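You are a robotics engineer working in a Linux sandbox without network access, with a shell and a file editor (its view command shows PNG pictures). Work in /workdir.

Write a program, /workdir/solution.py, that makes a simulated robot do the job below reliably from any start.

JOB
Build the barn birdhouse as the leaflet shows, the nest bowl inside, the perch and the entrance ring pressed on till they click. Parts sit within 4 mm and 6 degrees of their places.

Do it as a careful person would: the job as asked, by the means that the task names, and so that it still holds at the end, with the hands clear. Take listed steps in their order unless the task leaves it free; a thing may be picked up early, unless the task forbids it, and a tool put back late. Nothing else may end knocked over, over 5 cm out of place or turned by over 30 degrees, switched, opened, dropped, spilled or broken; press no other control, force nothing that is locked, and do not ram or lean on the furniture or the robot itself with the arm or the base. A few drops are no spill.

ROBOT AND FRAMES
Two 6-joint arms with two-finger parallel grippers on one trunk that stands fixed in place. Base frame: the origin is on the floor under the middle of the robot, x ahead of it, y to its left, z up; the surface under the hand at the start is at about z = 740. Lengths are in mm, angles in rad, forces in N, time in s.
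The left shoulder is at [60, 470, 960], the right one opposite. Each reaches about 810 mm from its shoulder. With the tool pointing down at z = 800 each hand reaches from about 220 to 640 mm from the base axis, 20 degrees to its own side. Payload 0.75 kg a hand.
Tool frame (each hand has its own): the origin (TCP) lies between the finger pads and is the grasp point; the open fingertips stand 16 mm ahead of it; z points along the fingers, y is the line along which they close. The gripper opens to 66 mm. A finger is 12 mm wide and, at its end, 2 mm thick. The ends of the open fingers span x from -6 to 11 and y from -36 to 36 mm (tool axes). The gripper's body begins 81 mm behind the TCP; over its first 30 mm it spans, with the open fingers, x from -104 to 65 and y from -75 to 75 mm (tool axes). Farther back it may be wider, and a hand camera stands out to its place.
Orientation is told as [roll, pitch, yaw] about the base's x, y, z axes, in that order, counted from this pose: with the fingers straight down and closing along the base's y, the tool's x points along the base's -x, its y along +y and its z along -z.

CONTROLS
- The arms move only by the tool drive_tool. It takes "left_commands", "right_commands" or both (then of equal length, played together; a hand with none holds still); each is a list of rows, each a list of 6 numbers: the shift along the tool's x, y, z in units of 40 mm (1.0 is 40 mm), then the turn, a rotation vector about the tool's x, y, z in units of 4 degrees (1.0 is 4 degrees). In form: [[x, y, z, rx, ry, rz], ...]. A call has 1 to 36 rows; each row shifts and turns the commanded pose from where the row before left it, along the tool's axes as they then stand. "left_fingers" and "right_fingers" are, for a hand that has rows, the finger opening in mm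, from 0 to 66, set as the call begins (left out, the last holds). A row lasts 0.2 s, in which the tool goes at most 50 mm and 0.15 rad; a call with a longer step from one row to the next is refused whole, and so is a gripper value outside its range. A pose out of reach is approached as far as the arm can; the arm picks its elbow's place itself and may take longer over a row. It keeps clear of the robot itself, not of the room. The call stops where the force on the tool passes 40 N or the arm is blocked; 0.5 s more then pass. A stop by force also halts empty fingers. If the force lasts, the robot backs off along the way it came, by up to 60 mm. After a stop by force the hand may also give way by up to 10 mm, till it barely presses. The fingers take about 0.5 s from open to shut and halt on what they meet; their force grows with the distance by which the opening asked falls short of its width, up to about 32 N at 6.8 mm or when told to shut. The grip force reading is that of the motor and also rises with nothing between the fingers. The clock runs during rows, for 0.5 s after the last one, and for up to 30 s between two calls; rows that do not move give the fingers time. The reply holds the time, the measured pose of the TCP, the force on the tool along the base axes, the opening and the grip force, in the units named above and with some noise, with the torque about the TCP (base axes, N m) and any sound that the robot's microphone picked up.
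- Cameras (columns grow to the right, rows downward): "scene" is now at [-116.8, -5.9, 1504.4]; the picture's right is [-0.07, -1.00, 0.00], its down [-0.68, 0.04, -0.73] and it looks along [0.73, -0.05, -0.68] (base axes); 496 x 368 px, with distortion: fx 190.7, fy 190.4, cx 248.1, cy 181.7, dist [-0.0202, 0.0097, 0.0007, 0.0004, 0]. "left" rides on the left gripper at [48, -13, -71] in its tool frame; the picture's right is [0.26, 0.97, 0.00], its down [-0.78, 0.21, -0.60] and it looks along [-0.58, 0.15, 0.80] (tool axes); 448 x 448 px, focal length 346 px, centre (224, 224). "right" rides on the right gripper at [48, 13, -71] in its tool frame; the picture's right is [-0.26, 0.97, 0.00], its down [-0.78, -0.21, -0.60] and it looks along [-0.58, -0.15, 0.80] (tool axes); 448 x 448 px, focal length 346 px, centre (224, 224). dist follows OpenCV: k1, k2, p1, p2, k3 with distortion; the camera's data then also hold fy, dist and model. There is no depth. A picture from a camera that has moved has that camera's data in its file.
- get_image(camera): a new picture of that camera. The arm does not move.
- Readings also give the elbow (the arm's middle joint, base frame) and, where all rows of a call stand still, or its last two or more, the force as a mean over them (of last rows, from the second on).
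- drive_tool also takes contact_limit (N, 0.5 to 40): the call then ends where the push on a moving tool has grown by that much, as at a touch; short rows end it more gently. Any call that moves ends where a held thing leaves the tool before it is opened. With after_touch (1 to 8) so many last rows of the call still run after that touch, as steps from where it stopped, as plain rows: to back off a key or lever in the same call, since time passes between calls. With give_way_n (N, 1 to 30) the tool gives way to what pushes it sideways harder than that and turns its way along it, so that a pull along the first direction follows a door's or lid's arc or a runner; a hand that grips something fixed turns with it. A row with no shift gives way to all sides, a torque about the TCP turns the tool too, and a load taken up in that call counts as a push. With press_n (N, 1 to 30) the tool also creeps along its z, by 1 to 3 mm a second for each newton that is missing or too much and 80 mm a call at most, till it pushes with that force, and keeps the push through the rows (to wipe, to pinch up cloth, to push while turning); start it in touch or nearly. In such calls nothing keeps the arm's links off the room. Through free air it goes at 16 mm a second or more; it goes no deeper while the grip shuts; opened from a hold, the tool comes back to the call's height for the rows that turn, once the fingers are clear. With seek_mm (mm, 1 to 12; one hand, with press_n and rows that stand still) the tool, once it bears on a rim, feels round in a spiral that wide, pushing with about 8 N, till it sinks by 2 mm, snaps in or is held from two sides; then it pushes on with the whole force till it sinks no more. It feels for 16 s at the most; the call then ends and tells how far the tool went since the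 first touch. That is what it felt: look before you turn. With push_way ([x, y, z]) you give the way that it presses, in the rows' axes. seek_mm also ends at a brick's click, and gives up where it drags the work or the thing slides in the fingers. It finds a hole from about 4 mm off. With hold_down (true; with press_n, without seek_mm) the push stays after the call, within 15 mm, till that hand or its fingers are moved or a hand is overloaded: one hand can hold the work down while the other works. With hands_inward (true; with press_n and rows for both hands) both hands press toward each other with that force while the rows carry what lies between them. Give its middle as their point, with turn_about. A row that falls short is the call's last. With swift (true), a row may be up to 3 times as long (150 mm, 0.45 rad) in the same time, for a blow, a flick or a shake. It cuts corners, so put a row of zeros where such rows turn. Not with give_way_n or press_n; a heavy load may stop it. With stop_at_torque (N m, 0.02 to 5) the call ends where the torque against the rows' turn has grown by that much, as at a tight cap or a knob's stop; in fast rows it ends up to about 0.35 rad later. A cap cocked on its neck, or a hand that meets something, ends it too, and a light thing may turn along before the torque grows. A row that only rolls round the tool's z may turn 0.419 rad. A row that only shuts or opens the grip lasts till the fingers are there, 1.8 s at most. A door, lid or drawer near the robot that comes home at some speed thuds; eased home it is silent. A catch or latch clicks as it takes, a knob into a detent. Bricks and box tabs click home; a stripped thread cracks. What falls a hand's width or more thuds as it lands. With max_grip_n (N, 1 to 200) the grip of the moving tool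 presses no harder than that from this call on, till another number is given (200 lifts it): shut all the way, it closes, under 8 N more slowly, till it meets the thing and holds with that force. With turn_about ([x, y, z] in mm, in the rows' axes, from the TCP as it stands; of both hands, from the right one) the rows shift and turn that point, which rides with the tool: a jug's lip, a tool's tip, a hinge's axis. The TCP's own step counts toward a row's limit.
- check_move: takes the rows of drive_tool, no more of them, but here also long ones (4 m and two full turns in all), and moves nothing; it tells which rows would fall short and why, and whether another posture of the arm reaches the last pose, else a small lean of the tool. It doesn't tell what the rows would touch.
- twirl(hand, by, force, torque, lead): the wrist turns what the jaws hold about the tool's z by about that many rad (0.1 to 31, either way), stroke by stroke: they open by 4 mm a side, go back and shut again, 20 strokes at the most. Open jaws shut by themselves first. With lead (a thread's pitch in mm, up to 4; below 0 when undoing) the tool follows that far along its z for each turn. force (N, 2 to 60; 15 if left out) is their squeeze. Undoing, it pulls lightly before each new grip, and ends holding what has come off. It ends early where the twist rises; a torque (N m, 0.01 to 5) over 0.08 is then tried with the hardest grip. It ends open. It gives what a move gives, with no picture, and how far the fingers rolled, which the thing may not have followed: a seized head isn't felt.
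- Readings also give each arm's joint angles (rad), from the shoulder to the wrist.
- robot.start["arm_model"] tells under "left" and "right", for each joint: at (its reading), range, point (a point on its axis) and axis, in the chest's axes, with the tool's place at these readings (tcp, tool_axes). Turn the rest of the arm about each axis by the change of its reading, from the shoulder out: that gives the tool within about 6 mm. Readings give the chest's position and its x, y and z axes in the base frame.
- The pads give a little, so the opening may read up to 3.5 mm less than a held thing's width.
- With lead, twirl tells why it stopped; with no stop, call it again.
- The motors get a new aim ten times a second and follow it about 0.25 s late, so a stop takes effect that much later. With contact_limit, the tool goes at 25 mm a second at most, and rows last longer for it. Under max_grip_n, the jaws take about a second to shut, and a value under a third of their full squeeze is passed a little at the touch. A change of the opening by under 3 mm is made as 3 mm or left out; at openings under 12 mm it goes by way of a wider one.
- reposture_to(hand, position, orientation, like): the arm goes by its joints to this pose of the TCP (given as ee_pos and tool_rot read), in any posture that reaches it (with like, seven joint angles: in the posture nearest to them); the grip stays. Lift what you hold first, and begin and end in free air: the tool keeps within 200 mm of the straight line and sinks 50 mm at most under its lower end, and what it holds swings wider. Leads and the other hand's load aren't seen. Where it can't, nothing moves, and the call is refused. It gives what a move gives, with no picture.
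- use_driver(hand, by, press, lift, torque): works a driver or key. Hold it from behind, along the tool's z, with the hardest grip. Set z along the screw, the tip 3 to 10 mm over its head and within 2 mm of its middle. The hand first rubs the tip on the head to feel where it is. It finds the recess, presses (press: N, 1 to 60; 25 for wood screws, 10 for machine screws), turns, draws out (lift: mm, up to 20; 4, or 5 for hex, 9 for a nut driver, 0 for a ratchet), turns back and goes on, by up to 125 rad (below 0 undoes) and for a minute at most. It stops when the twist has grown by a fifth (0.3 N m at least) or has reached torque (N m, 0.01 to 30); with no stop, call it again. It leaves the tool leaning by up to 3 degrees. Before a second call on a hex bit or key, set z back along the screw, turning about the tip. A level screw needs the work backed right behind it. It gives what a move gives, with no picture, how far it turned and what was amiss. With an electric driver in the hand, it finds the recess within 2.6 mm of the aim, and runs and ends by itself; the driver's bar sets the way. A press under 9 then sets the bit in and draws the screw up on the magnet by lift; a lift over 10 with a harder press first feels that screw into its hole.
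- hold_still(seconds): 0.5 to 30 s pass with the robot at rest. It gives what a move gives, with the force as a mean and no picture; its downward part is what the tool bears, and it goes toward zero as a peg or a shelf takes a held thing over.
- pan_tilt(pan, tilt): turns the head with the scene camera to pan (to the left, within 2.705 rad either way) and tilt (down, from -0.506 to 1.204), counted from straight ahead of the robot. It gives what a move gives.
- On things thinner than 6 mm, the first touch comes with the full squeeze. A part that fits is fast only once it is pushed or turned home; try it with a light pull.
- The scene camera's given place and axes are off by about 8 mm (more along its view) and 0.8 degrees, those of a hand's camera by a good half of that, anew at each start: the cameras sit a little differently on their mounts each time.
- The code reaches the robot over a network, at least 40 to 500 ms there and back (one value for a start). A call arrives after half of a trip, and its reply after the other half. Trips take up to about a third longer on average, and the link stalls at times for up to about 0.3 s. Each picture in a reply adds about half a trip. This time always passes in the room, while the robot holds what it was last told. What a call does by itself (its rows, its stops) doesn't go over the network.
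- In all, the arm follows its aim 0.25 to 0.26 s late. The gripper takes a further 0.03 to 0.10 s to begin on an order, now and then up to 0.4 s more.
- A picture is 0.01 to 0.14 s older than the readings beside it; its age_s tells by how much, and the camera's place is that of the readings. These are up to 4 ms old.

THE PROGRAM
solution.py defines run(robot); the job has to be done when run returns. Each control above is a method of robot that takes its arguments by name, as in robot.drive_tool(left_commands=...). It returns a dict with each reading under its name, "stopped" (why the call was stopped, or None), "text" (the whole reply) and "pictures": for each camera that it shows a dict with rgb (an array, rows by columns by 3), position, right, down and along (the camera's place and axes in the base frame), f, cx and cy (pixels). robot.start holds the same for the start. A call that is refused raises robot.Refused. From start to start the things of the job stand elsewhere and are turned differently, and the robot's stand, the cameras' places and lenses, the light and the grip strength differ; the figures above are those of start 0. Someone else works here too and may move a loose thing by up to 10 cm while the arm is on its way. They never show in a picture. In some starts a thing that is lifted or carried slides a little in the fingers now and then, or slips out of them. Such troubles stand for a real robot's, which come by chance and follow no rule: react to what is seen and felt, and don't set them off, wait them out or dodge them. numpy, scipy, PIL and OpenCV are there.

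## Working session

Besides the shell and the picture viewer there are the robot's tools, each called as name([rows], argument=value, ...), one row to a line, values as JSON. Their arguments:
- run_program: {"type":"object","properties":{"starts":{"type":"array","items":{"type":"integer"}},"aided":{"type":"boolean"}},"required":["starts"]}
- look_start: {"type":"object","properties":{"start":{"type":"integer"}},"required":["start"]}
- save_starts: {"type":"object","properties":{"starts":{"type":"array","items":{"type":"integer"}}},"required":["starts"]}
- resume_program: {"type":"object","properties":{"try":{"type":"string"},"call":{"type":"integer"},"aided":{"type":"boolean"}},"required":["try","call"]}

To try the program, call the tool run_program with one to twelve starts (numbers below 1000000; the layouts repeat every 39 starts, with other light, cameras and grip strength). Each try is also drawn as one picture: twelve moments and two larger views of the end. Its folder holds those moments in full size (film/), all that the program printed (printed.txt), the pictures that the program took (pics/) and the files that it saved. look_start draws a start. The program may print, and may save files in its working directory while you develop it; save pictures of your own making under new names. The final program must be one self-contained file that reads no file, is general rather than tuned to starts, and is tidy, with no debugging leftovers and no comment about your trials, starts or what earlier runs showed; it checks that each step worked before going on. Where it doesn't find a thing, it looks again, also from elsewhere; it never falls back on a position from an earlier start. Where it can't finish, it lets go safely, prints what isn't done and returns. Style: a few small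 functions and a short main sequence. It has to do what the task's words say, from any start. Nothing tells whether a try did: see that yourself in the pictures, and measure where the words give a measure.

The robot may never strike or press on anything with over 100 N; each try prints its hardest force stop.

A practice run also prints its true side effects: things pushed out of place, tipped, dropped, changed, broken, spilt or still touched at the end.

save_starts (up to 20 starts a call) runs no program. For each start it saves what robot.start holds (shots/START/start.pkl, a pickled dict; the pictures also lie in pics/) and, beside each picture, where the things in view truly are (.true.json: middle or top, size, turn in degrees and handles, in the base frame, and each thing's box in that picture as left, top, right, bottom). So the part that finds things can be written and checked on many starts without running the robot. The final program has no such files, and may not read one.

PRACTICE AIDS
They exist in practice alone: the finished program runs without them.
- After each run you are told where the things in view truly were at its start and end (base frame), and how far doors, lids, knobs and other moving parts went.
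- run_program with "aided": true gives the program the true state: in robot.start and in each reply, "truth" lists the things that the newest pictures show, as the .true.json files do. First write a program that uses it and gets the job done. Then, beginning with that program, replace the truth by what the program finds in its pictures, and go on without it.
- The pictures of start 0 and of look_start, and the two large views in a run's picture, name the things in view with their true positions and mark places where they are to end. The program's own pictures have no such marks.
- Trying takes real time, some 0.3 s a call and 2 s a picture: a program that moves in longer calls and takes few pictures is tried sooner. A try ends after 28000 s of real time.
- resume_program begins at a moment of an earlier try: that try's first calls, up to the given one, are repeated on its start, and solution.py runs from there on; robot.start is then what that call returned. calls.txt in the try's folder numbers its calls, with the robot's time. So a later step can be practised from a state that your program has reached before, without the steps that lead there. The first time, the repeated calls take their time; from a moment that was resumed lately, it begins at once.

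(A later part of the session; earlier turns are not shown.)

```bash
cd /workdir && cat src/s3_vision.py src/s4_kinematics.py
```

```text
# ---------------------------------------------------------------- pictures

# Mean and spread of a paint's log brightness, log(red / green) and log(blue / green).
PAINTS = {
    "any": ((4.6, .18, -.27), (.9, .5, .5)),
    "board": ((4.8, .21, -.29), (.35, .05, .06)),
    "table": ((5.15, .15, -.26), (.3, .05, .06)),
    "wood": ((4.9, .21, -.34), (.45, .07, .12)),
    "white": ((5.1, .08, -.14), (.5, .06, .07)),
    "red": ((4.1, 1.05, -.4), (.45, .3, .2)),
    "green": ((4.4, -.5, -.78), (.45, .17, .2)),
    "teal": ((4.2, -.8, -.03), (.5, .33, .13)),
    "deep": ((3.5, -.5, -.05), (.4, .4, .15)),
    "yellow": ((4.4, .38, -1.3), (.45, .15, .38)),
    "ochre": ((3.7, .4, -.9), (.4, .2, .4)),
    "brown": ((3.7, .35, -.42), (.45, .15, .2)),
    "navy": ((3.8, .06, .02), (.4, .12, .13)),
    "shade": ((3.9, .05, -.42), (.5, .3, .2)),
    "black": ((3.5, .1, -.12), (.35, .09, .1)),
}
PAINT = {name: i for i, name in enumerate(PAINTS)}
MEAN, SPREAD = np.array(list(PAINTS.values()), np.float32).transpose(1, 0, 2)


def likeness(tint, paint):
    return np.exp(-.25 * (((tint - MEAN[paint]) / SPREAD[paint]) ** 2).sum(-1))


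class Picture:
    """A camera's picture with its lens and the colour features."""

    def __init__(self, data, cast):
        self.rgb = data["rgb"]
        self.size = np.array(self.rgb.shape[1::-1])
        self.focal, self.centre = data["f"], np.array([data["cx"], data["cy"]]) - .5
        axes = np.c_[data["right"], data["down"], data["along"]]
        self.told = pose(Rotation.from_matrix(axes).as_matrix(), data["position"])
        self.light = ((self.rgb / 255) ** 2.2).astype(np.float32)
        red, green, blue = cv2.split(cv2.GaussianBlur(self.rgb.astype(np.float32), (0, 0), .7) + 8)
        self.tint = np.log(np.dstack([(red + green + blue) / 3, red / green, blue / green])) - np.float32(cast)

    def project(self, points):
        return points[..., :2] / np.maximum(points[..., 2:], 3) * self.focal + self.centre

    def rays(self, pixels):
        flat = (np.asarray(pixels, float) - self.centre) / self.focal
        return np.concatenate([flat, np.ones_like(flat[..., :1])], -1)

    def inside(self, pixels, margin):
        return ((pixels > margin) & (pixels < self.size - 1 - margin)).all(-1)

    def render(self, items, onto=None):
        """Nearness (1 / depth) and paint of each pixel for shapes posed in the camera's frame."""
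        near, paints = np.zeros((2, *self.size[::-1]), np.float32) if onto is None else np.array(onto)
        for shape, frame in items:
            for loops, paint in shape.faces:
                loops = [carry(frame, loop) for loop in loops]
                depths, pixels = loops[0][:, 2], [self.project(loop) for loop in loops]
                low = np.maximum(np.floor(pixels[0].min(0)), 0).astype(int)
                high = np.minimum(np.ceil(pixels[0].max(0)) + 1, self.size).astype(int)
                if depths.max() < 5 or (high <= low).any():
                    continue
                moment = loops[0].T @ np.roll(loops[0], -1, 0)
                normal = (moment - moment.T)[[1, 2, 0], [2, 0, 1]]
                normal /= normal @ loops[0][0] + 1e-9
                mask = np.zeros((high - low)[::-1], np.uint8)
                cv2.fillPoly(mask, [np.int32((loop - low) * 16) for loop in pixels], 1, shift=4)
                u, v = [(np.arange(low[k], high[k]) - self.centre[k]) * normal[k] / self.focal for k in (0, 1)]
                value = np.clip(u + v[:, None] + normal[2], 1 / depths.max(), 1 / max(depths.min(), 5))
                window = np.s_[low[1]:high[1], low[0]:high[0]]
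                front = (mask > 0) & (value > near[window])
                near[window][front], paints[window][front] = value[front], PAINT[paint]
        return near, paints


def sample(image, pixels, way=cv2.INTER_LINEAR):
    pixels = pixels.astype(np.float32)
    return cv2.remap(image, pixels[..., 0], pixels[..., 1], way, borderMode=cv2.BORDER_REPLICATE)


class Outline:
    """The visible edges of a posed shape, and how well the picture bears them out nearby."""

    def __init__(self, picture, shape, frame, backdrop, most=360):
        near, paints = picture.render([(shape, frame)], backdrop)
        points, along, facing = shape.edges.transpose(1, 0, 2)
        seen = carry(frame, points)
        pixels = picture.project(seen)
        tangent = picture.project(carry(frame, points + along * .1)) - pixels
        farthest = sample(cv2.erode(near, np.ones((3, 3))), pixels[None], cv2.INTER_NEAREST)[0]
        keep = (seen[:, 2] > 20) & picture.inside(pixels, 4) & (farthest * (seen[:, 2] - .7) < 1)
        keep &= np.abs((facing @ frame[:3, :3].T * unit(seen)).sum(1)) < .12
        keep &= norm(tangent, axis=1) * seen[:, 2] > .025 * picture.focal
        keep = np.flatnonzero(keep)
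        keep = keep[::1 + len(keep) // most]
        self.picture, self.count = picture, len(keep)
        self.points, self.pixels, self.depth = points[keep], pixels[keep], seen[keep, 2]
        self.normal = unit(tangent[keep])[:, ::-1] * [-1, 1]
        if self.count:
            sides = self.pixels[:, None] + self.normal[:, None] * np.array([[-2.2], [2.2]])
            self.sides = sample(paints, sides, cv2.INTER_NEAREST).astype(int)
        across = (np.c_[self.normal, -(self.normal * picture.rays(self.pixels)[:, :2]).sum(1)]
                  * picture.focal / self.depth[:, None]) @ frame[:3, :3]
        self.slope = np.c_[across, np.cross(self.points, across)]

    def scan(self, reach):
        """Scores half-pixel steps across every edge sample."""
        self.steps = np.arange(-reach - 2.5, reach + 2.51, .5)
        line = self.pixels[:, None] + self.normal[:, None] * self.steps[:, None]
        aside = self.normal[:, None, ::-1] * [1, -1]
        light = sum(sample(self.picture.light, line + k * aside, cv2.INTER_CUBIC) for k in (-1, 0, 1)) / 3
        tint = sample(self.picture.tint, line)
        self.steps = self.steps[5:-5]
        self.rise = norm(light[:, 6:-4] - light[:, 4:-6], axis=2)
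        contrast = self.rise / (norm(light[:, 5:-5], axis=2) + .03)
        left, right = self.sides[:, :1], self.sides[:, 1:]
        before, after = tint[:, :-10], tint[:, 10:]
        fits = (likeness(before, left) + .1) * (likeness(after, right) + .1)
        swapped = likeness(before, right) * likeness(after, left)
        self.score = np.tanh(contrast / .12) ** 2 * fits ** .5 * fits / (fits + swapped * (left != right))
        peak = np.zeros_like(self.rise, bool)
        peak[:, 1:-1] = (self.rise[:, 1:-1] >= self.rise[:, 2:]) & (self.rise[:, 1:-1] > self.rise[:, :-2])
        self.score *= peak

    def support(self, offsets, blur):
        """Mean score of each row of pixel offsets, forgiving errors of about blur pixels."""
        soft = self.score.copy()
        for k in range(1, min(int(5 * blur), len(self.steps) - 1) + 1):
            fade = np.exp(-.5 * (k / 2 / blur) ** 2)
            soft[:, k:] = np.maximum(soft[:, k:], self.score[:, :-k] * fade)
            soft[:, :-k] = np.maximum(soft[:, :-k], self.score[:, k:] * fade)
        index = np.clip(np.rint((offsets - self.steps[0]) * 2).astype(int), 0, len(self.steps) - 1)
        return soft[np.arange(self.count), index].mean(-1)

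    def nearest(self, offsets, blur):
        """Offset and score of the best edge near the expected offset of every sample."""
        rows = np.arange(self.count)
        weighed = self.score * np.exp(-.5 * ((self.steps - offsets[:, None]) / blur) ** 2)
        best = np.clip(weighed.argmax(1), 1, len(self.steps) - 2)
        a, b, c = [self.rise[rows, best + k] for k in (-1, 0, 1)]
        fine = np.clip(.25 * (a - c) / np.minimum(a - 2 * b + c, -1e-9), -.25, .25)
        return self.steps[best] + fine, self.score[rows, best]


def search(outline, mean, cover, rng):
    """The likeliest small motion of the shape, by sampling ever more narrowly."""
    centre, width, penalty = mean, cover * 1.3, inv(cover) * .6 / min(outline.count, 120)
    for _ in range(6):
        draws = rng.multivariate_normal(centre, width, 700, method="eigh")
        blur = np.sqrt(np.mean(((outline.slope @ width) * outline.slope).sum(1)))
        value = outline.support(draws @ outline.slope.T, np.clip(blur * .35, .7, 4))
        value -= (((draws - mean) @ penalty) * (draws - mean)).sum(1) * .25
        best = draws[np.argsort(-value)[:25]]
        centre, width = best[:12].mean(0), np.cov(best.T) * .9 + width * .08
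        if blur < 1.5:
            break
    return centre


def polish(outline, twist, mean, cover):
    """Least squares on the nearest edges. Gives the motion and the picture's share of the equations."""
    error = np.hypot(.35, .17 * outline.picture.focal / outline.depth)
    for blur in (2, 1.5, 1, 1):
        found, score = outline.nearest(outline.slope @ twist, blur)
        miss = (found - outline.slope @ twist) / (error * blur * 1.2)
        weight = np.minimum(score * 2, 1) / (1 + miss ** 2) ** 2
        scaled = outline.slope.T * weight / error ** 2 / max(1, weight.sum() / 40)
        matrix, vector = scaled @ outline.slope, scaled @ found
        twist = np.linalg.solve(matrix + inv(cover), vector + inv(cover) @ mean)
    telling = np.where(outline.sides[:, 0] == outline.sides[:, 1], .3, 1)
    return twist, matrix, vector, (score * np.exp(-.25 * miss ** 2)) @ telling / telling.sum()


class Fit:
    """A shape's pose in the camera's frame, refined on the picture from an uncertain guess."""

    def __init__(self, picture, shape, guess, cover, backdrop, seed=0):
        self.frame, self.quality, self.count, self.surprise = guess, 0, 0, 0
        rng, width = np.random.default_rng(seed), cover
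        for turn in range(3):
            outline = Outline(picture, shape, self.frame, backdrop)
            self.count = outline.count
            if outline.count < 8:
                self.quality = 0
                return
            doubt = np.sqrt(((outline.slope @ width) * outline.slope).sum(1))
            outline.scan(int(np.clip(np.percentile(doubt, 90) * 3 + 3, 4, 40)))
            mean = to_twist(inv(self.frame) @ guess)
            twist = search(outline, np.zeros(6), width, rng) if doubt.mean() > .8 else np.zeros(6)
            twist, self.matrix, vector, self.quality = polish(outline, twist, mean, cover)
            self.vector = vector - self.matrix @ twist
            self.frame = self.frame @ to_pose(twist)
            moved = np.abs(outline.slope @ twist).mean()
            width = inv(inv(cover) + self.matrix / (1 + moved ** 2 * 4))
            if moved < .7:
                break
        offset = to_twist(inv(guess) @ self.frame)
        self.surprise = np.sqrt(offset @ inv(cover) @ offset)

# ---------------------------------------------------------------- the arms' kinematics

HANDS = ("left", "right")
OTHER = dict(zip(HANDS, HANDS[::-1]))
SHOULDER = {"left": np.array([60, 470, 959.9]), "right": np.array([60, -470, 959.9])}
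UPPER, FORE, HAND = 305.94, 300, 199.7
DOWN = np.diag([-1., 1, -1])
# Joints: heading, upper arm from the vertical, elbow bend, forearm roll, wrist bend, tool roll.
LOWEST = np.array([-2, -1.2, .47, -2.95, .25, -2.95])
HIGHEST = np.array([2, 1.37, 2.5, 2.95, 2.1, 2.95])
LEVERS = np.array([500, 500, 350, 150, 200, 60])
BODY = np.array([(-5, y, -108, 28) for y in (-52, -26, 0, 26, 52)] + [
    (-80, 0, -106, 30), (-45, 0, -118, 28), (52, -14, -80, 16), (52, 14, -80, 16), (32, 0, -105, 22),
    (0, 0, -150, 36), (0, 0, -200, 36)], float)


def swivel(axis, angles):
    cross = np.cross(np.eye(3), axis)
    angles = np.asarray(angles)[..., None, None]
    return np.eye(3) + np.sin(angles) * cross + (1 - np.cos(angles)) * (cross @ cross)


def chain(hand, joints):
    """Orientations of the six links, and the places of elbow and wrist."""
    links = list(itertools.accumulate(
        [swivel(axis, joints[..., k]) for k, axis in enumerate((Z, Y, Y, Z, Y, Z))], np.matmul))
    elbow = SHOULDER[hand] + links[1][..., 2] * UPPER
    return links, elbow, elbow + links[2][..., 2] * FORE


def forward(hand, joints):
    links, _, wrist = chain(hand, joints)
    tool = np.zeros(joints.shape[:-1] + (4, 4)) + EYE
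    tool[..., :3, :3], tool[..., :3, 3] = links[5], wrist + links[5][..., 2] * HAND
    return tool


def backward(hand, tool):
    tool = np.asarray(tool)
    x, y, z = np.moveaxis(tool[..., :3, 3] - tool[..., :3, 2] * HAND - SHOULDER[hand], -1, 0)
    bend = np.arccos(np.clip((x * x + y * y + z * z - UPPER ** 2 - FORE ** 2) / (2 * UPPER * FORE), -1, 1))
    heading = np.arctan2(y, x)
    lift = np.arctan2(np.hypot(x, y), z) - np.arctan2(FORE * np.sin(bend), UPPER + FORE * np.cos(bend))
    rest = swivel(Y, -lift - bend) @ swivel(Z, -heading) @ tool[..., :3, :3]
    return np.stack([heading, lift, bend, np.arctan2(rest[..., 1, 2], rest[..., 0, 2]),
                     np.arccos(np.clip(rest[..., 2, 2], -1, 1)),
                     np.arctan2(rest[..., 2, 1], -rest[..., 2, 0])], -1)


def screws(hand, joints):
    """Motion of the tool (at the base frame's origin) for a small turn of each joint."""
    links, elbow, wrist = chain(hand, joints)
    axes = np.array([link[:, k] for link, k in zip(links, (2, 1, 1, 2, 1, 2))])
    return np.c_[np.cross([SHOULDER[hand]] * 2 + [elbow] + [wrist] * 3, axes), axes].T


def leeway(joints):
    """How far the joints are from their limits; negative when out of reach."""
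    return np.minimum(joints - LOWEST, HIGHEST - joints).min(-1)


def spheres(hand, joints, opening):
    """Centres and radii of spheres that cover an arm, for rows of joint angles."""
    fingers = np.vstack([finger_section(opening, side, z) for side in (-1, 1) for z in (16, 8, 0, -10, -22, -36, -52, -70)])
    links, elbow, wrist = chain(hand, joints)
    local = np.vstack([fingers, BODY[:, :3]]) + [0, 0, HAND]
    arm = [wrist + (elbow - wrist) * share for share in (.17, .35, .55, .77, 1)] + [(elbow + SHOULDER[hand]) / 2]
    centres = np.concatenate([wrist[:, None] + local @ links[5].transpose(0, 2, 1), np.stack(arm, 1)], 1)
    return centres, np.r_[np.zeros(len(fingers)), BODY[:, 3] + 3, 36, 38, 38, 38, 45, 50]
```

```bash
cd /workdir && cat src/s5_world.py src/s6_arm.py src/s7_eyes.py; cat dv.py build.py
```

```text
# ---------------------------------------------------------------- what is where

JOINT_DOUBT = np.array([.015, .008, .01, .035, .03, .035])
TRUNK = [(shift(-60, 0, 805), np.array([230, 600, 35]))] + [
    (shift(*SHOULDER[hand][:2], 920), np.array([75, 75, 90])) for hand in HANDS]


class World:
    """A Kalman filter over the joints' zero errors, the cameras' mounts and the poses of all things."""

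    def __init__(self):
        names = [*HANDS, "left eye", "right eye", "scene eye", *SHAPES]
        self.slot = {name: slice(6 * i, 6 * i + 6) for i, name in enumerate(names)}
        self.state, self.cover = np.zeros(6 * len(names)), np.zeros((6 * len(names),) * 2)
        self.parent, self.base, self.read, self.opening = {}, {}, {}, {}
        for hand in HANDS:
            self.cover[self.slot[hand], self.slot[hand]] = np.diag(JOINT_DOUBT ** 2)

    def put(self, name, parent, frame, cover):
        slot = self.slot[name]
        self.parent[name], self.base[name] = parent, frame
        self.state[slot] = self.cover[slot] = self.cover[:, slot] = 0
        self.cover[slot, slot] = cover

    def loosen(self, name, cover):
        self.cover[self.slot[name], self.slot[name]] += cover

    def forget(self, name):
        self.parent.pop(name, None)

    def known(self):
        return [name for name in SHAPES if name in self.parent]

    def joints(self, hand):
        return self.read[hand] + self.state[self.slot[hand]]

    def shape(self, name):
        return fingers_shape(self.opening[name]) if name in HANDS else SHAPES[name]

    def locate(self, name):
        """The pose in the base frame, and how it moves with the state."""
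        slope = np.zeros((6, len(self.state)))
        if name is None:
            return EYE, slope
        if name in HANDS:
            slope[:, self.slot[name]] = screws(name, self.joints(name))
            return forward(name, self.joints(name)), slope
        frame, slope = self.locate(self.parent[name])
        frame = frame @ self.base[name] @ to_pose(self.state[self.slot[name]])
        slope[:, self.slot[name]] = adjoint(frame)
        return frame, slope

    def pose(self, name, within=None):
        return inv(self.locate(within)[0]) @ self.locate(name)[0]

    def relate(self, name, within):
        (frame, slope), (outer, outer_slope) = self.locate(name), self.locate(within)
        return inv(outer) @ frame, adjoint(inv(frame)) @ (slope - outer_slope)

    def doubt(self, name, within):
        slope = self.relate(name, within)[1]
        return slope @ self.cover @ slope.T + spread(.12, .07)

    def fuse(self, name, eye, fit):
        start = self.state.copy()
        for _ in range(3):
            frame, slope = self.relate(name, eye)
            miss = to_twist(inv(frame) @ fit.frame) + slope @ (self.state - start)
            gain = self.cover @ slope.T @ inv(np.eye(6) + fit.matrix @ self.doubt(name, eye))
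            self.state = start + gain @ (fit.matrix @ miss + fit.vector)
        self.cover -= gain @ fit.matrix @ slope @ self.cover
        self.cover = (self.cover + self.cover.T) / 2

    def obstacles(self, ignore=()):
        """Inverse poses and half sizes of all boxes."""
        boxes = list(TRUNK)
        for name in self.known():
            if name not in ignore:
                frame = self.pose(name)
                boxes += [(frame @ shift(box.mean(0)), (box[1] - box[0]) / 2) for box in SHAPES[name].boxes]
        return inv(np.array([frame for frame, _ in boxes])), np.array([half for _, half in boxes])


def distances(points, obstacles):
    """Distance of each point from the nearest box or the table; negative inside."""
    frames, halves = obstacles
    flat = points.reshape(-1, 3).astype(np.float32)
    out = flat[:, 2] - TABLE
    for frame, half in zip(frames.astype(np.float32), halves.astype(np.float32)):
        beyond = np.abs(flat @ frame[:3, :3].T + frame[:3, 3]) - half
        outside = np.maximum(beyond, 0)
        inside = np.minimum(np.maximum(np.maximum(beyond[:, 0], beyond[:, 1]), beyond[:, 2]), 0)
        out = np.minimum(out, np.sqrt(np.einsum("ij,ij->i", outside, outside)) + inside)
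    return out.reshape(points.shape[:-1])


class Room:
    """The free space for one arm, with the other arm and all things as they stand."""

    def __init__(self, world, hand, ignore=(), rival=None):
        self.hand, other = hand, OTHER[hand]
        self.obstacles = world.obstacles(ignore)
        rival = world.joints(other)[None] if rival is None else np.atleast_2d(rival)
        centres, radii = spheres(other, rival, world.opening[other])
        keep = (radii > 0) | (np.arange(len(radii)) % 4 == 2)
        self.rival = centres[:, keep].reshape(-1, 3), np.tile(np.maximum(radii[keep], 9), len(rival))

    def free(self, points):
        centres, radii = self.rival
        squares = (points ** 2).sum(-1)[..., None] - 2 * points @ centres.T + (centres ** 2).sum(-1)
        return np.minimum(distances(points, self.obstacles), (np.sqrt(np.abs(squares)) - radii).min(-1))

    def clearance(self, joints, opening, load=None):
        """Least clearance of the arm, and of the points that it carries, for each row of joint angles."""
        joints = np.atleast_2d(joints)
        centres, radii = spheres(self.hand, joints, opening)
        if load is not None:
            tools = forward(self.hand, joints)
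            centres = np.concatenate([centres, load @ tools[:, :3, :3].transpose(0, 2, 1) + tools[:, None, :3, 3]], 1)
            radii = np.r_[radii, np.zeros(len(load))]
        return (self.free(centres) - radii).min(1)

# ---------------------------------------------------------------- moving an arm

PARK = {"left": np.array([-.25, -.45, 1.95, 0, 1.45, 0]), "right": np.array([.25, -.45, 1.95, 0, 1.45, 0])}
STIFFNESS = np.array([50, 85, 220, 12, 37, 10]) * 1000.
OPEN = 66


def read_pose(reply, hand):
    turn = Rotation.from_euler("xyz", reply[hand + "_tool_rot"]).as_matrix()
    return pose(turn @ DOWN, reply[hand + "_ee_pos"])


def rows_between(first, second, mm):
    """Joint rows from the first posture (left out) to the second, about mm apart."""
    count = 1 + int(np.abs((second - first) * LEVERS.clip(300)).max() / mm)
    return np.linspace(first, second, count + 1)[1:]


def route(room, start, goal, opening, load=None, margin=22):
    """Postures joined by straight joint moves that keep clear of everything."""
    ends = np.minimum(room.clearance([start, goal], opening, load) - 2, margin)

    def passable(first, second):
        rows = rows_between(first, second, 22)
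        need = [end + .1 * norm((rows - joints) * LEVERS, axis=1) for end, joints in zip(ends, (start, goal))]
        need = np.minimum(np.minimum(*need), margin)
        return all((room.clearance(rows[k::3], opening, load) >= need[k::3]).all() for k in range(min(3, len(rows)))[::-1])

    def raised(joints):
        tool = forward(room.hand, joints)
        ways = [Z * 60, Z * 140, Z * 50 - tool[:3, 2] * 50, Z * 110 - tool[:3, 2] * 90, -tool[:3, 2] * 70]
        return [*backward(room.hand, [shift(way) @ tool for way in ways]), joints - [0, .15, 0, 0, 0, 0],
                joints - [0, .4, -.15, 0, 0, 0]]

    rng = np.random.default_rng(0)
    vias = raised(start) + raised(goal) + [PARK[room.hand]]
    vias += [start + (goal - start) * rng.uniform(0, 1, 6) + rng.normal([0, -.3, .1, 0, 0, 0], .25) for _ in range(30)]
    vias = [via for via in vias if leeway(via) > 0 and room.clearance(via, opening, load)[0] > 8]
    nodes = np.array([start, goal] + vias)
    length = norm((nodes[:, None] - nodes) * LEVERS, axis=2) + 40
    queue, done = [(length[0, 1], 0, [0])], set()
    while queue:
        _, cost, way = heapq.heappop(queue)
        if way[-1] in done or len(way) > 1 and not passable(nodes[way[-2]], nodes[way[-1]]):
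            continue
        if way[-1] == 1:
            return nodes[way]
        done.add(way[-1])
        for node in set(range(len(nodes))) - done:
            total = cost + length[way[-1], node]
            heapq.heappush(queue, (total + length[node, 1], total, way + [node]))
    if margin > 8:
        return route(room, start, goal, opening, load, margin - 8)
    raise Trouble(f"the {room.hand} arm finds no free way")


class Arm:
    """Drives one arm in true joint angles, making up for the friction in its soft joints."""

    def __init__(self, robot, world, hand):
        self.robot, self.world, self.hand = robot, world, hand
        self.lags = np.array([[-3, -21, -9, -3, -4, -4], [3, 15, 5, 3, 4, 4]]) / 1000
        self.lag, self.sense = np.zeros(6), np.zeros(6, int)
        self.command, self.load = read_pose(robot.start, hand), None
        self.note(robot.start)
        self.aim = self.joints()

    def joints(self):
        return self.world.joints(self.hand)

    def tool(self):
        return forward(self.hand, self.joints())

    def note(self, reply):
        for hand in HANDS:
            self.world.read[hand] = backward(hand, read_pose(reply, hand))
            self.world.opening[hand] = reply[hand + "_gripper_width"]
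        self.reply = reply

    def send(self, commands, fingers=None):
        """Plays rows of commanded joint angles."""
        zero = self.joints() - self.world.read[self.hand]
        poses = [self.command]
        for target in forward(self.hand, np.atleast_2d(commands) - zero):
            mm, degrees = gap(poses[-1], target)
            count = 1 + int(max(mm / 48, degrees / 8.2))
            poses += [between(poses[-1], target, (k + 1) / count) for k in range(count)]
        rows = [to_twist(inv(a) @ b) * np.repeat([1 / 40, 45 / np.pi], 3) for a, b in zip(poses, poses[1:])]
        grip = {} if fingers is None else {self.hand + "_fingers": float(fingers)}
        self.heard = ""
        for first in range(0, len(rows), 36):
            chunk = np.array(rows[first:first + 36]).tolist()
            self.note(self.robot.drive_tool(**{self.hand + "_commands": chunk}, **grip))
            self.heard += str(self.reply.get("heard", ""))
            self.command = poses[first + len(chunk)]
            if self.reply["stopped"]:
                self.command, self.aim = read_pose(self.reply, self.hand), self.joints()
                self.lag, self.sense = np.zeros(6), np.zeros(6, int)
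                raise Trouble(f"the {self.hand} arm was stopped")
            if "out of reach" in self.reply["text"]:
                self.command, self.aim = forward(self.hand, self.world.read[self.hand] + self.lag), self.joints()
                raise Trouble(f"the {self.hand} arm fell short")

    def lead(self, joints):
        """The command that takes the joints on to these angles, across their dead bands."""
        change = joints - self.aim
        turned = (np.abs(change) * LEVERS > .12) & (np.sign(change) != self.sense)
        self.sense[turned] = np.sign(change)[turned]
        self.lag[turned] = np.where(self.sense > 0, self.lags[1], self.lags[0])[turned]
        self.aim = joints
        return joints + self.lag

    def follow(self, rows, fingers=None, free=True):
        self.aim = before = self.joints()
        commands = [self.lead(joints) for joints in rows]
        self.send(commands + commands[-1:] * (len(rows) > 2), fingers)
        if free:
            seen = commands[-1] - self.joints()
            sure = (self.joints() - before) * self.sense > .004
            for side, moved in enumerate((self.sense < 0, self.sense > 0)):
                self.lags[side] += np.clip(seen - self.lags[side], -.008, .008) * (sure & moved) * .4

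    def settle(self, tool, point=(0, 0, 0), within=.8):
        """Corrects the pose till the point (in the tool's frame) is where it should be."""
        for _ in range(6):
            miss = to_twist(shift(-np.array(point)) @ inv(self.tool()) @ tool @ shift(point))
            if norm(miss[:3]) < within and norm(miss[3:]) < .014 * within:
                return
            miss[3:] *= np.clip(norm(miss[3:]) / .016, .3, 1)
            joints = backward(self.hand, self.tool() @ about(point, to_pose(miss)))
            self.lag, self.aim = self.aim + self.lag - self.joints(), self.joints()
            self.send(self.lead(joints))

    def line(self, tool, mm):
        distance, degrees = gap(self.tool(), tool)
        count = 1 + int(max(distance, degrees * 3) / mm)
        rows = backward(self.hand, [between(self.tool(), tool, (k + 1) / count) for k in range(count)])
        if leeway(rows).min() < -.07 or np.abs(np.diff(np.r_[[self.joints()], rows], axis=0)).max() > .6:
            raise Trouble(f"the {self.hand} arm can't go straight there")
        return rows

    def glide(self, tool, mm=10, fingers=None, free=True):
        self.follow(self.line(tool, mm), fingers, free)

    def carried(self):
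        return carry(self.world.pose(self.load, self.hand), HULLS[self.load]) if self.load else None

    def travel(self, goal, fingers=None):
        opening = max(self.world.opening[self.hand], fingers or 0)
        way = route(Room(self.world, self.hand, [self.load]), self.joints(), goal, opening, self.carried())
        rows = np.vstack([rows_between(a, b, 28 if self.load else 38) for a, b in zip(way, way[1:])])
        ease = [rows[-2] * (1 - share) + rows[-1] * share for share in (.65, .9, 1)] if len(rows) > 1 else rows
        self.follow(np.vstack([rows[:-1], ease]), fingers)

    def park(self):
        if norm((self.joints() - PARK[self.hand]) * LEVERS) > 40:
            self.travel(PARK[self.hand])

    def grip(self, opening):
        self.send([backward(self.hand, self.command) + self.joints() - self.world.read[self.hand]] * 4, opening)
        return self.world.opening[self.hand]

    def strain(self, force, point, torque=np.zeros(3)):
        """The extra command with which a point (base frame) pushes with this force."""
        return screws(self.hand, self.joints()).T @ np.r_[force, np.cross(point, force) + torque] / STIFFNESS

    def relax(self):
        self.aim, self.lag, self.sense = self.joints(), self.lags.mean(0), np.zeros(6, int)
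        self.send(self.aim + self.lag)


HULLS = {name: shape.hull() for name, shape in SHAPES.items() if name != "board"}

# ---------------------------------------------------------------- looking and finding

def rests(lift, step, span, lying=EYE):
    return [shift(0, 0, lift) @ spin(Z, yaw) @ lying for yaw in range(0, span, step)]


# For things that lie about: their paint, the area it shows (mm2) and the ways they may rest.
LOOSE = {
    "board": ("red", (5000, 90000), [EYE]),
    "floor": ("green", (2500, 45000), rests(26, 15, 360)),
    "bowl": ("brown", (500, 5000), rests(0, 1, 1)),
    "ring": ("white", (300, 2600), rests(6, 1, 1)),
    "perch": ("yellow", (130, 900), rests(6.5, 15, 360, spin(Y, 90))),
    "beam": ("white", (700, 7500), rests(4, 10, 180) + rests(7, 10, 360, spin(Y, 90))),
    "cupola": ("white", (300, 2600), rests(0, 15, 90)),
    "hat": ("teal", (400, 3000), rests(0, 15, 180)),
}
STOCK = stock_shape()
PLAIN = [PAINT[paint] for paint in "board table white red green teal yellow brown navy black".split()]
GOOD = .33


class Eyes:
    """Takes pictures and keeps the world up to date with them."""

    def __init__(self, robot, world):
        self.robot, self.world = robot, world
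        self.cast = {camera: np.zeros(3) for camera in (*HANDS, "scene")}
        self.mount = {}
        for hand in HANDS:
            self.mount[hand] = inv(read_pose(robot.start, hand)) @ Picture(robot.start["pictures"][hand], 0).told
            world.put(hand + " eye", hand, self.mount[hand], spread(4.5, .45))

    def take(self, camera):
        world = self.world
        self.picture = Picture(self.robot.get_image(camera=camera)["pictures"][camera], self.cast[camera])
        self.eye = camera + " eye"
        if camera in HANDS:
            world.read[camera] = backward(camera, self.picture.told @ inv(self.mount[camera]))
        else:
            world.put(self.eye, None, self.picture.told, spread(7, .8))
        bare = self.backdrop(None)[1] == PAINT["board"]
        if bare.sum() > 8000:
            self.cast[camera] += (np.median(self.picture.tint[bare], 0) - MEAN[PAINT["board"]]) * [.15, .4, .4]

    def backdrop(self, without):
        """Rendering of everything known but one thing."""
        world, view = self.world, inv(self.world.pose(self.eye))
        names = [name for name in world.known() + list(HANDS) if name != without]
        near, paints = self.picture.render([(world.shape(name), view @ world.pose(name)) for name in names])
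        for hand in HANDS:
            centres, radii = spheres(hand, world.joints(hand)[None], 0)
            for centre, radius in zip(carry(view, centres[0]), radii * .9):
                if radius and centre[2] > radius * 1.5:
                    place = tuple(self.picture.project(centre).astype(int).tolist())
                    cv2.circle(near, place, int(radius * self.picture.focal / centre[2]), 1 / centre[2], -1)
        return near, paints

    def fit(self, name, backdrop, shape=None):
        return Fit(self.picture, shape or self.world.shape(name), self.world.pose(name, self.eye),
                   self.world.doubt(name, self.eye), backdrop)

    def measure(self, name):
        """Refines a thing's pose on the last picture. False where the picture doesn't bear it out."""
        if name not in self.world.parent and name not in HANDS:
            return False
        fit = self.last = self.fit(name, self.backdrop(name))
        good = fit.count >= 20 and fit.quality > GOOD and fit.surprise < 7
        if good:
            self.world.fuse(name, self.eye, fit)
        return good

    def look(self, camera, *names):
        self.take(camera)
        return [name for name in names if self.measure(name)]

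    def ground(self, pixel, z):
        camera = self.world.pose(self.eye)
        ray = camera[:3, :3] @ self.picture.rays(pixel)
        return camera[:3, 3] + ray * (z - camera[2, 3]) / min(ray[2], -.05)

    def blobs(self, name, backdrop):
        """Patches of a thing's paint that nothing known accounts for."""
        paint, (least, most), _ = LOOSE[name]
        odds = [np.log(likeness(self.picture.tint, k) + 1e-20) * 2 - np.log(SPREAD[k]).sum() for k in PLAIN]
        taken = cv2.dilate(np.uint8(backdrop[1] > PAINT["table"]), np.ones((5, 5))) > 0
        mask = np.uint8((np.argmax(odds, 0) == PLAIN.index(PAINT[paint])) & ~taken)
        mask = cv2.morphologyEx(mask, cv2.MORPH_OPEN, np.ones((2, 2)))
        joined = cv2.dilate(mask, np.ones((13, 13) if name in ("board", "floor") else (3, 3)))
        count, labels = cv2.connectedComponents(joined)
        found = []
        for blob in [(labels == k) & (mask > 0) for k in range(1, count) if (labels == k).sum() > 25]:
            place = self.ground(np.argwhere(blob).mean(0)[::-1], BOARD + 15)
            area = blob.sum() * (carry(inv(self.world.pose(self.eye)), place)[2] / self.picture.focal) ** 2
            if least < area < most and 190 < place[0] < 800 and -720 < place[1] < 560:
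                found.append((area, place, blob))
        return sorted(found, key=lambda item: -item[0])[:5]

    def overlay(self, name, shape, frame, blob, backdrop):
        """Slides a resting shape under a blob. Gives how well the two agree, and the pose."""
        view, middle, agree = inv(self.world.pose(self.eye)), np.argwhere(blob).mean(0)[::-1], 0
        for _ in range(2):
            near, paints = self.picture.render([(shape, view @ frame)], backdrop)
            shown = (paints == PAINT[LOOSE[name][0]]) & (near > backdrop[0])
            if not shown.any():
                return 0, frame
            centre = np.argwhere(shown).mean(0)[::-1]
            frame = shift(self.ground(middle, BOARD + 15) - self.ground(centre, BOARD + 15)) @ frame
            shown = np.roll(shown, np.rint(middle - centre).astype(int), (1, 0))
            agree = (shown & blob).sum() / (shown | blob).sum()
        return agree, frame

    def rest(self, name, frame, mm, degrees):
        """Notes a thing as lying on the board, on the table, or tilted over the board's edge."""
        sink, tilt = .4, .3
        if "board" in self.world.parent and name not in ("board", "floor"):
            beyond = (np.abs(carry(inv(self.world.pose("board")) @ frame, HULLS[name])[:, :2]) - [170, 400]).max(1)
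            drop = 6 if beyond.min() > 4 else 2 if beyond.max() > -4 else 0
            frame = shift(0, 0, BOARD - drop - carry(frame, HULLS[name])[:, 2].min()) @ frame
            sink, tilt = (2.5, 8) if drop == 2 else (.7, .7)
        turn = adjoint(pose(frame[:3, :3].T))
        self.world.put(name, None, frame, turn @ spread(np.array([mm, mm, sink]), np.array([tilt, tilt, degrees])) @ turn.T)

    def spot(self, name):
        """Searches the whole of the last picture for a loose thing."""
        world, shape = self.world, STOCK if name == "board" else SHAPES[name]
        world.forget(name)
        backdrop, trials = self.backdrop(name), []
        for _, place, blob in self.blobs(name, backdrop):
            starts = [shift(place[:2] - (name == "board") * np.array([80, 250]), BOARD) @ rest for rest in LOOSE[name][2]]
            laid = sorted([self.overlay(name, shape, start, blob, backdrop) for start in starts], key=lambda item: -item[0])
            for agree, frame in laid[:5]:
                if agree > max(.3, laid[0][0] * .6):
                    self.rest(name, frame, 15 if name in ("board", "floor") else 6, 2 if name == "board" else 8)
                    fit = self.fit(name, backdrop, shape)
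                    trials.append((fit.quality * min(1, fit.count / 40) + agree * .15, fit, frame))
                    world.forget(name)
        score, fit, frame = max(trials, key=lambda trial: trial[0], default=(0, None, None))
        if score > .45:
            self.rest(name, frame, 25, 12)
            world.fuse(name, self.eye, fit)
        return score > .45
"""dev views"""
import sys,os,pickle,json,time,glob
sys.path.insert(0,'/workdir')
import build
from bird import *
np.set_printoptions(precision=2,suppress=True,linewidth=190)
def draw(pic,items,k=2,crop=None,back=None,rot=True,col=(255,255,0),step=1):
    im=cv2.resize(pic.rgb[...,::-1],None,fx=k,fy=k,interpolation=cv2.INTER_CUBIC); back=pic.render(items,back)
    for sh,M in items:
        o=Outline(pic,sh,M,back,most=9999)
        for u in o.pixels[::step]: cv2.circle(im,tuple(np.int32(((u+.5)*k-.5)*16)),int(6*min(k,2)),col,-1,shift=4)
    if crop is not None: im=im[int(crop[1]*k):int(crop[3]*k),int(crop[0]*k):int(crop[2]*k)]
    return np.ascontiguousarray(im[::-1,::-1]) if rot else im
def montage(ims,cols,out='/workdir/v/a.png'):
    h=max(i.shape[0] for i in ims);w=max(i.shape[1] for i in ims); o=np.zeros((-(-len(ims)//cols)*h,cols*w,3),np.uint8)
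    for k,i in enumerate(ims): o[k//cols*h:k//cols*h+i.shape[0],k%cols*w:k%cols*w+i.shape[1]]=i
    cv2.imwrite(out,o)
def label(im,s): cv2.putText(im,str(s),(4,14),0,.45,(0,0,0),3); cv2.putText(im,str(s),(4,14),0,.45,(255,255,255),1); return im
import glob
src=''.join(open(f).read().rstrip('\n')+'\n\n' for f in sorted(glob.glob('/workdir/src/s*.py'))).rstrip('\n')+'\n'
open('/workdir/bird.py','w').write(src)
```

```bash
cd /workdir; cat solution.py; ls runs shots | head -80
```

```text
import sys; sys.path.insert(0,'/workdir')
from dev import *
from vis0 import ap
BODY=np.array([[0,-36,16],[0,36,16],[-104,0,-81],[-104,0,-135],[65,0,-70],[0,75,-81],[0,-75,-81],[0,0,-200.]])
def ok(h,q):
    M=fk(h,q); P=ap(M,BODY); w=P[-1]-SH[h]
    return P[:,2].min()>925 and P[:,0].max()<660 and P[:,0].min()>170 and np.linalg.norm(w)<585 and np.linalg.norm(w)>300 and abs(q[3])<2.8 and .3<q[4]<2.1 and abs(q[5])<2.9 and -.8<q[1]<1.35 and (P[:,1]*(1 if h=='left' else -1)).min()>-220
def run(robot):
    t0=time.time()
    L,R=Arm(robot,'left'),Arm(robot,'right')
    fl=[t for t in robot.start['truth'] if t['name']=='birdhouse floor'][0]; c=np.array(fl['centre'])+[0,0,13]
    LOG.append(('floor',fl))
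    rng=np.random.default_rng(1)
    park={h:fk(h,np.array([s*.15,-.3,1.7,0,1.5,0])) for h,s in(('left',1),('right',-1))}
    L.joint(park['left']); R.joint(park['right'])
    for A in (R,L):
        h=A.h; n=0; home=fk(h,np.array([-.7 if h=='left' else .7,-.1,1.6,0,1.3,0])); A.joint(home)
        while n<24:
            az,el,d=rng.uniform(-np.pi,np.pi),rng.uniform(.5,1.5),rng.uniform(240,380)
            v=np.array([np.cos(az)*np.cos(el),np.sin(az)*np.cos(el),-np.sin(el)])
            C=CAM[h]; ray=C[:3,:3]@np.array([0,-.2,1]); ray/=np.linalg.norm(ray)
            Rm=Rot.align_vectors([v,rng.normal(size=3)],[ray,[0,1,0]],weights=[1e4,1])[0].as_matrix()
            P=T(Rm,c-v*d-Rm@C[:3,3]); q,_=ik(h,P); q0,_=ik(h,A.cmd)
            if np.linalg.norm(fk(h,q)-P)>.01 or not all(ok(h,q0+(q-q0)*k/12) for k in range(1,13)): continue
            A.joint(P,fingers=[66,66,66,40][n%4]); A.path([A.cmd]*2); A.pic(); n+=1
        A.joint(home)
        if h=='right':
            q=np.array([.8,.5,1.3,.6,1.0,.3]); A.joint(fk(h,q)); LOG.append(('ramp',))
            for j in range(6):
                st=[.0015,.004,.003,.002,.002,.002][j]
                for k in [1]*8+[-1]*16+[1]*8:
                    q[j]+=k*st; A.path([fk(h,q)]*3)
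            LOG.append(('end',)); A.joint(home)
        A.joint(park[h]); save()
    print(time.time()-t0,t0)
runs:
002_start1
004_start0
005_start0
006_start0
007_start1
008_start33
009_start1
009_start33

shots:
0
1
10
11
12
13
14
15
16
17
18
19
2
20
21
22
23
24
25
26
27
28
29
3
30
31
32
33
34
35
36
37
38
4
5
6
7
8
9
```

View /workdir/start0/pics/000_scene.png

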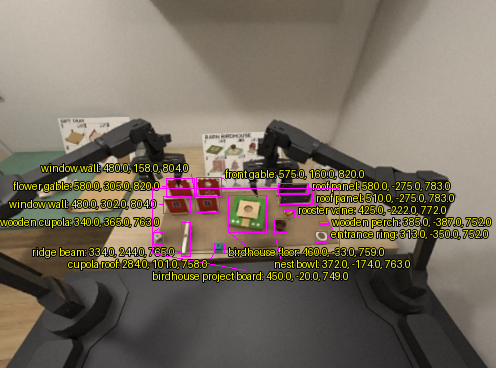

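```bash
cd /workdir && cat tab.py; python tab.py | cut -c1-220; python -c "
import json;print(json.dumps(json.load(open('/workdir/shots/0/pics/'+sorted(__import__('os').listdir('/workdir/shots/0/pics'))[-1]))) [:1500])"; ls shots/0/pics
```

```text
import json,glob,collections
D=collections.defaultdict(list)
for s in range(39):
    t=json.load(open(f'shots/{s}/pics/000_scene.true.json'))['things']
    for x in t: D[x['name']].append((s,x['centre'],x['yaw'],x['tilt'],x['size']))
for k,v in D.items():
    print(k,len(v),v[0][4])
    print('  '+' | '.join(f"{s}:{c[0]:.0f},{c[1]:.0f},{c[2]:.0f} y{y:.0f} t{t}" for s,c,y,t,_ in v))
birdhouse floor 39 [160.0, 180.0, 26.0]
  0:460,-33,759 y-103 t0 | 1:391,-113,759 y-89 t0 | 2:470,-20,759 y-90 t0 | 3:394,-40,759 y-171 t0 | 4:441,-48,759 y2 t0 | 5:567,-1,759 y-96 t0 | 6:412,23,759 y-90 t0 | 7:470,-20,759 y-90 t0 | 8:488,-46,759 y104 t0 | 9:4
nest bowl 39 [53.0, 53.0, 34.0]
  0:372,-174,763 y97 t0 | 1:360,-252,763 y-179 t0 | 2:415,-152,763 y-37 t0 | 3:648,-60,763 y-109 t0 | 4:547,-199,763 y107 t0 | 5:407,-118,763 y-98 t0 | 6:586,25,763 y-127 t0 | 7:637,-71,763 y-101 t0 | 8:392,-187,763 y-90
front gable 39 [116.0, 147.0, 17.0]
  0:575,160,820 y-90 t90 | 1:577,55,820 y-89 t90 | 2:625,160,820 y-90 t90 | 3:625,160,820 y-90 t90 | 4:675,110,820 y-90 t90 | 5:620,208,820 y-89 t90 | 6:569,202,820 y-90 t90 | 7:625,160,820 y-90 t90 | 8:627,153,820 y-90 
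flower gable 39 [116.0, 8.0, 147.0]
  0:580,305,820 y-90 t0 | 1:580,200,820 y-89 t0 | 2:630,305,820 y-90 t0 | 3:630,305,820 y-90 t0 | 4:680,255,820 y-90 t0 | 5:622,353,820 y-89 t0 | 6:574,347,820 y-90 t0 | 7:630,305,820 y-90 t0 | 8:632,298,820 y-90 t0 | 9:
window wall 78 [99.0, 8.0, 116.0]
  0:480,302,804 y-90 t0 | 0:480,158,804 y-90 t0 | 1:480,196,804 y-89 t0 | 1:481,52,804 y-89 t0 | 2:530,302,804 y-90 t0 | 2:530,158,804 y-90 t0 | 3:530,302,804 y-90 t0 | 3:530,158,804 y-90 t0 | 4:580,252,804 y-90 t0 | 4:5
roof panel 78 [74.0, 152.0, 8.0]
  0:580,-275,783 y-170 t90 | 0:510,-275,783 y-170 t90 | 1:586,-380,783 y-91 t90 | 1:516,-380,783 y-91 t90 | 2:630,-275,783 y-158 t90 | 2:560,-275,783 y-158 t90 | 3:630,-275,783 y-22 t90 | 3:560,-275,783 y-22 t90 | 4:680,
ridge beam 39 [14.0, 152.0, 39.0]
  0:334,244,765 y-87 t0 | 1:345,137,765 y-93 t0 | 2:471,175,765 y25 t0 | 3:438,161,765 y22 t0 | 4:739,224,747 y178 t90 | 5:446,205,765 y137 t0 | 6:362,292,765 y179 t0 | 7:390,183,765 y-44 t0 | 8:402,210,765 y115 t0 | 9:4
wooden cupola 36 [28.0, 28.0, 35.0]
  0:340,365,763 y-139 t0 | 1:407,204,763 y-10 t0 | 2:359,364,763 y-17 t0 | 4:444,306,763 y-81 t0 | 5:373,384,763 y-115 t0 | 6:324,415,763 y-120 t0 | 7:370,372,763 y-118 t0 | 8:484,347,763 y93 t0 | 9:426,320,757 y20 t0 | 
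cupola roof 37 [38.0, 38.0, 24.0]
  0:284,101,758 y177 t0 | 1:299,193,758 y134 t0 | 2:340,301,758 y-179 t0 | 3:422,281,758 y-93 t0 | 4:463,136,758 y-26 t0 | 5:328,-64,758 y-103 t15 | 6:276,5,758 y-28 t0 | 7:333,20,758 y124 t0 | 8:352,100,758 y144 t0 | 9:
rooster vane 39 [49.0, 6.0, 53.0]
  0:425,-222,772 y-90 t0 | 1:430,-328,772 y-89 t0 | 2:475,-221,772 y-90 t0 | 3:475,-221,772 y-90 t0 | 4:525,-271,772 y-90 t0 | 5:478,-176,772 y-89 t0 | 6:416,-179,772 y-90 t0 | 7:475,-221,772 y-90 t0 | 8:477,-228,772 y-9
entrance ring 39 [48.0, 48.0, 12.0]
  0:313,-350,752 y109 t0 | 1:320,-333,752 y151 t0 | 2:500,-302,752 y-158 t0 | 3:481,-305,752 y-138 t0 | 4:412,-270,752 y12 t0 | 5:329,-132,751 y-160 t14 | 6:332,-198,752 y113 t0 | 7:333,-154,752 y-150 t0 | 8:375,-295,752
wooden perch 35 [13.0, 13.0, 36.0]
  0:385,-387,752 y-8 t90 | 1:477,-453,752 y133 t90 | 2:371,-326,752 y73 t90 | 4:432,-434,752 y-39 t90 | 5:535,-312,752 y80 t90 | 6:321,-288,752 y67 t90 | 7:577,-386,752 y162 t90 | 8:433,-407,752 y-74 t90 | 10:510,-316,75
birdhouse project board 39 [800.0, 340.0, 18.0]
  0:450,-20,749 y-90 t0 | 1:453,-126,749 y-89 t0 | 2:500,-20,749 y-90 t0 | 3:500,-20,749 y-90 t0 | 4:550,-70,749 y-90 t0 | 5:499,26,749 y-89 t0 | 6:442,23,749 y-90 t0 | 7:500,-20,749 y-90 t0 | 8:502,-27,749 y-90 t0 | 9:5
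birdhouse leaflet 6 [420.0, 193.0, 265.0]
  6:761,4,873 y-86 t0 | 13:744,-107,873 y-93 t0 | 17:765,10,873 y-87 t0 | 19:747,-164,873 y-88 t0 | 29:818,-218,873 y-89 t0 | 37:751,-62,873 y-91 t0
{"time_s": 0.0, "things": [{"name": "birdhouse floor", "centre": [460.0, -33.0, 759.0], "size": [160.0, 180.0, 26.0], "yaw": -103.0, "tilt": 0, "foot_top_z": [746.0, 772.0], "box": [228, 195, 266, 232]}, {"name": "nest bowl", "centre": [372.0, -174.0, 763.0], "size": [53.0, 53.0, 34.0], "yaw": 97.0, "tilt": 0, "foot_top_z": [746.0, 780.0], "box": [274, 219, 287, 232]}, {"name": "front gable", "centre": [575.0, 160.0, 820.0], "size": [116.0, 147.0, 17.0], "yaw": -90.0, "tilt": 90, "foot_top_z": [746.0, 893.0], "box": [196, 177, 221, 196]}, {"name": "flower gable", "centre": [580.0, 305.0, 820.0], "size": [116.0, 8.0, 147.0], "yaw": -90.0, "tilt": 0, "foot_top_z": [746.0, 893.0], "box": [166, 178, 194, 197]}, {"name": "window wall", "centre": [480.0, 302.0, 804.0], "size": [99.0, 8.0, 116.0], "yaw": -90.0, "tilt": 0, "foot_top_z": [746.0, 862.0], "box": [163, 196, 190, 213]}, {"name": "roof panel", "centre": [580.0, -275.0, 783.0], "size": [74.0, 152.0, 8.0], "yaw": -170.0, "tilt": 90, "foot_top_z": [746.0, 820.0], "box": [278, 183, 308, 194]}, {"name": "window wall", "centre": [480.0, 158.0, 804.0], "size": [99.0, 8.0, 116.0], "yaw": -90.0, "tilt": 0, "foot_top_z": [746.0, 862.0], "box": [195, 196, 219, 212]}, {"name": "roof panel", "centre": [510.0, -275.0, 783.0], "size": [74.0, 152.0, 8.0], "yaw": -170.0, "tilt": 90, "foot_top_z": [746.0, 820.0], "box": [279, 193, 312, 204]}, {"name": "ridge beam", "centre": [334.0, 244.0, 765.0], "size": [14.0, 152.0, 39.0], "yaw": -87.0, 
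000_left.json
000_left.png
000_left.true.json
000_right.json
000_right.png
000_right.true.json
000_scene.json
000_scene.png
000_scene.true.json
```

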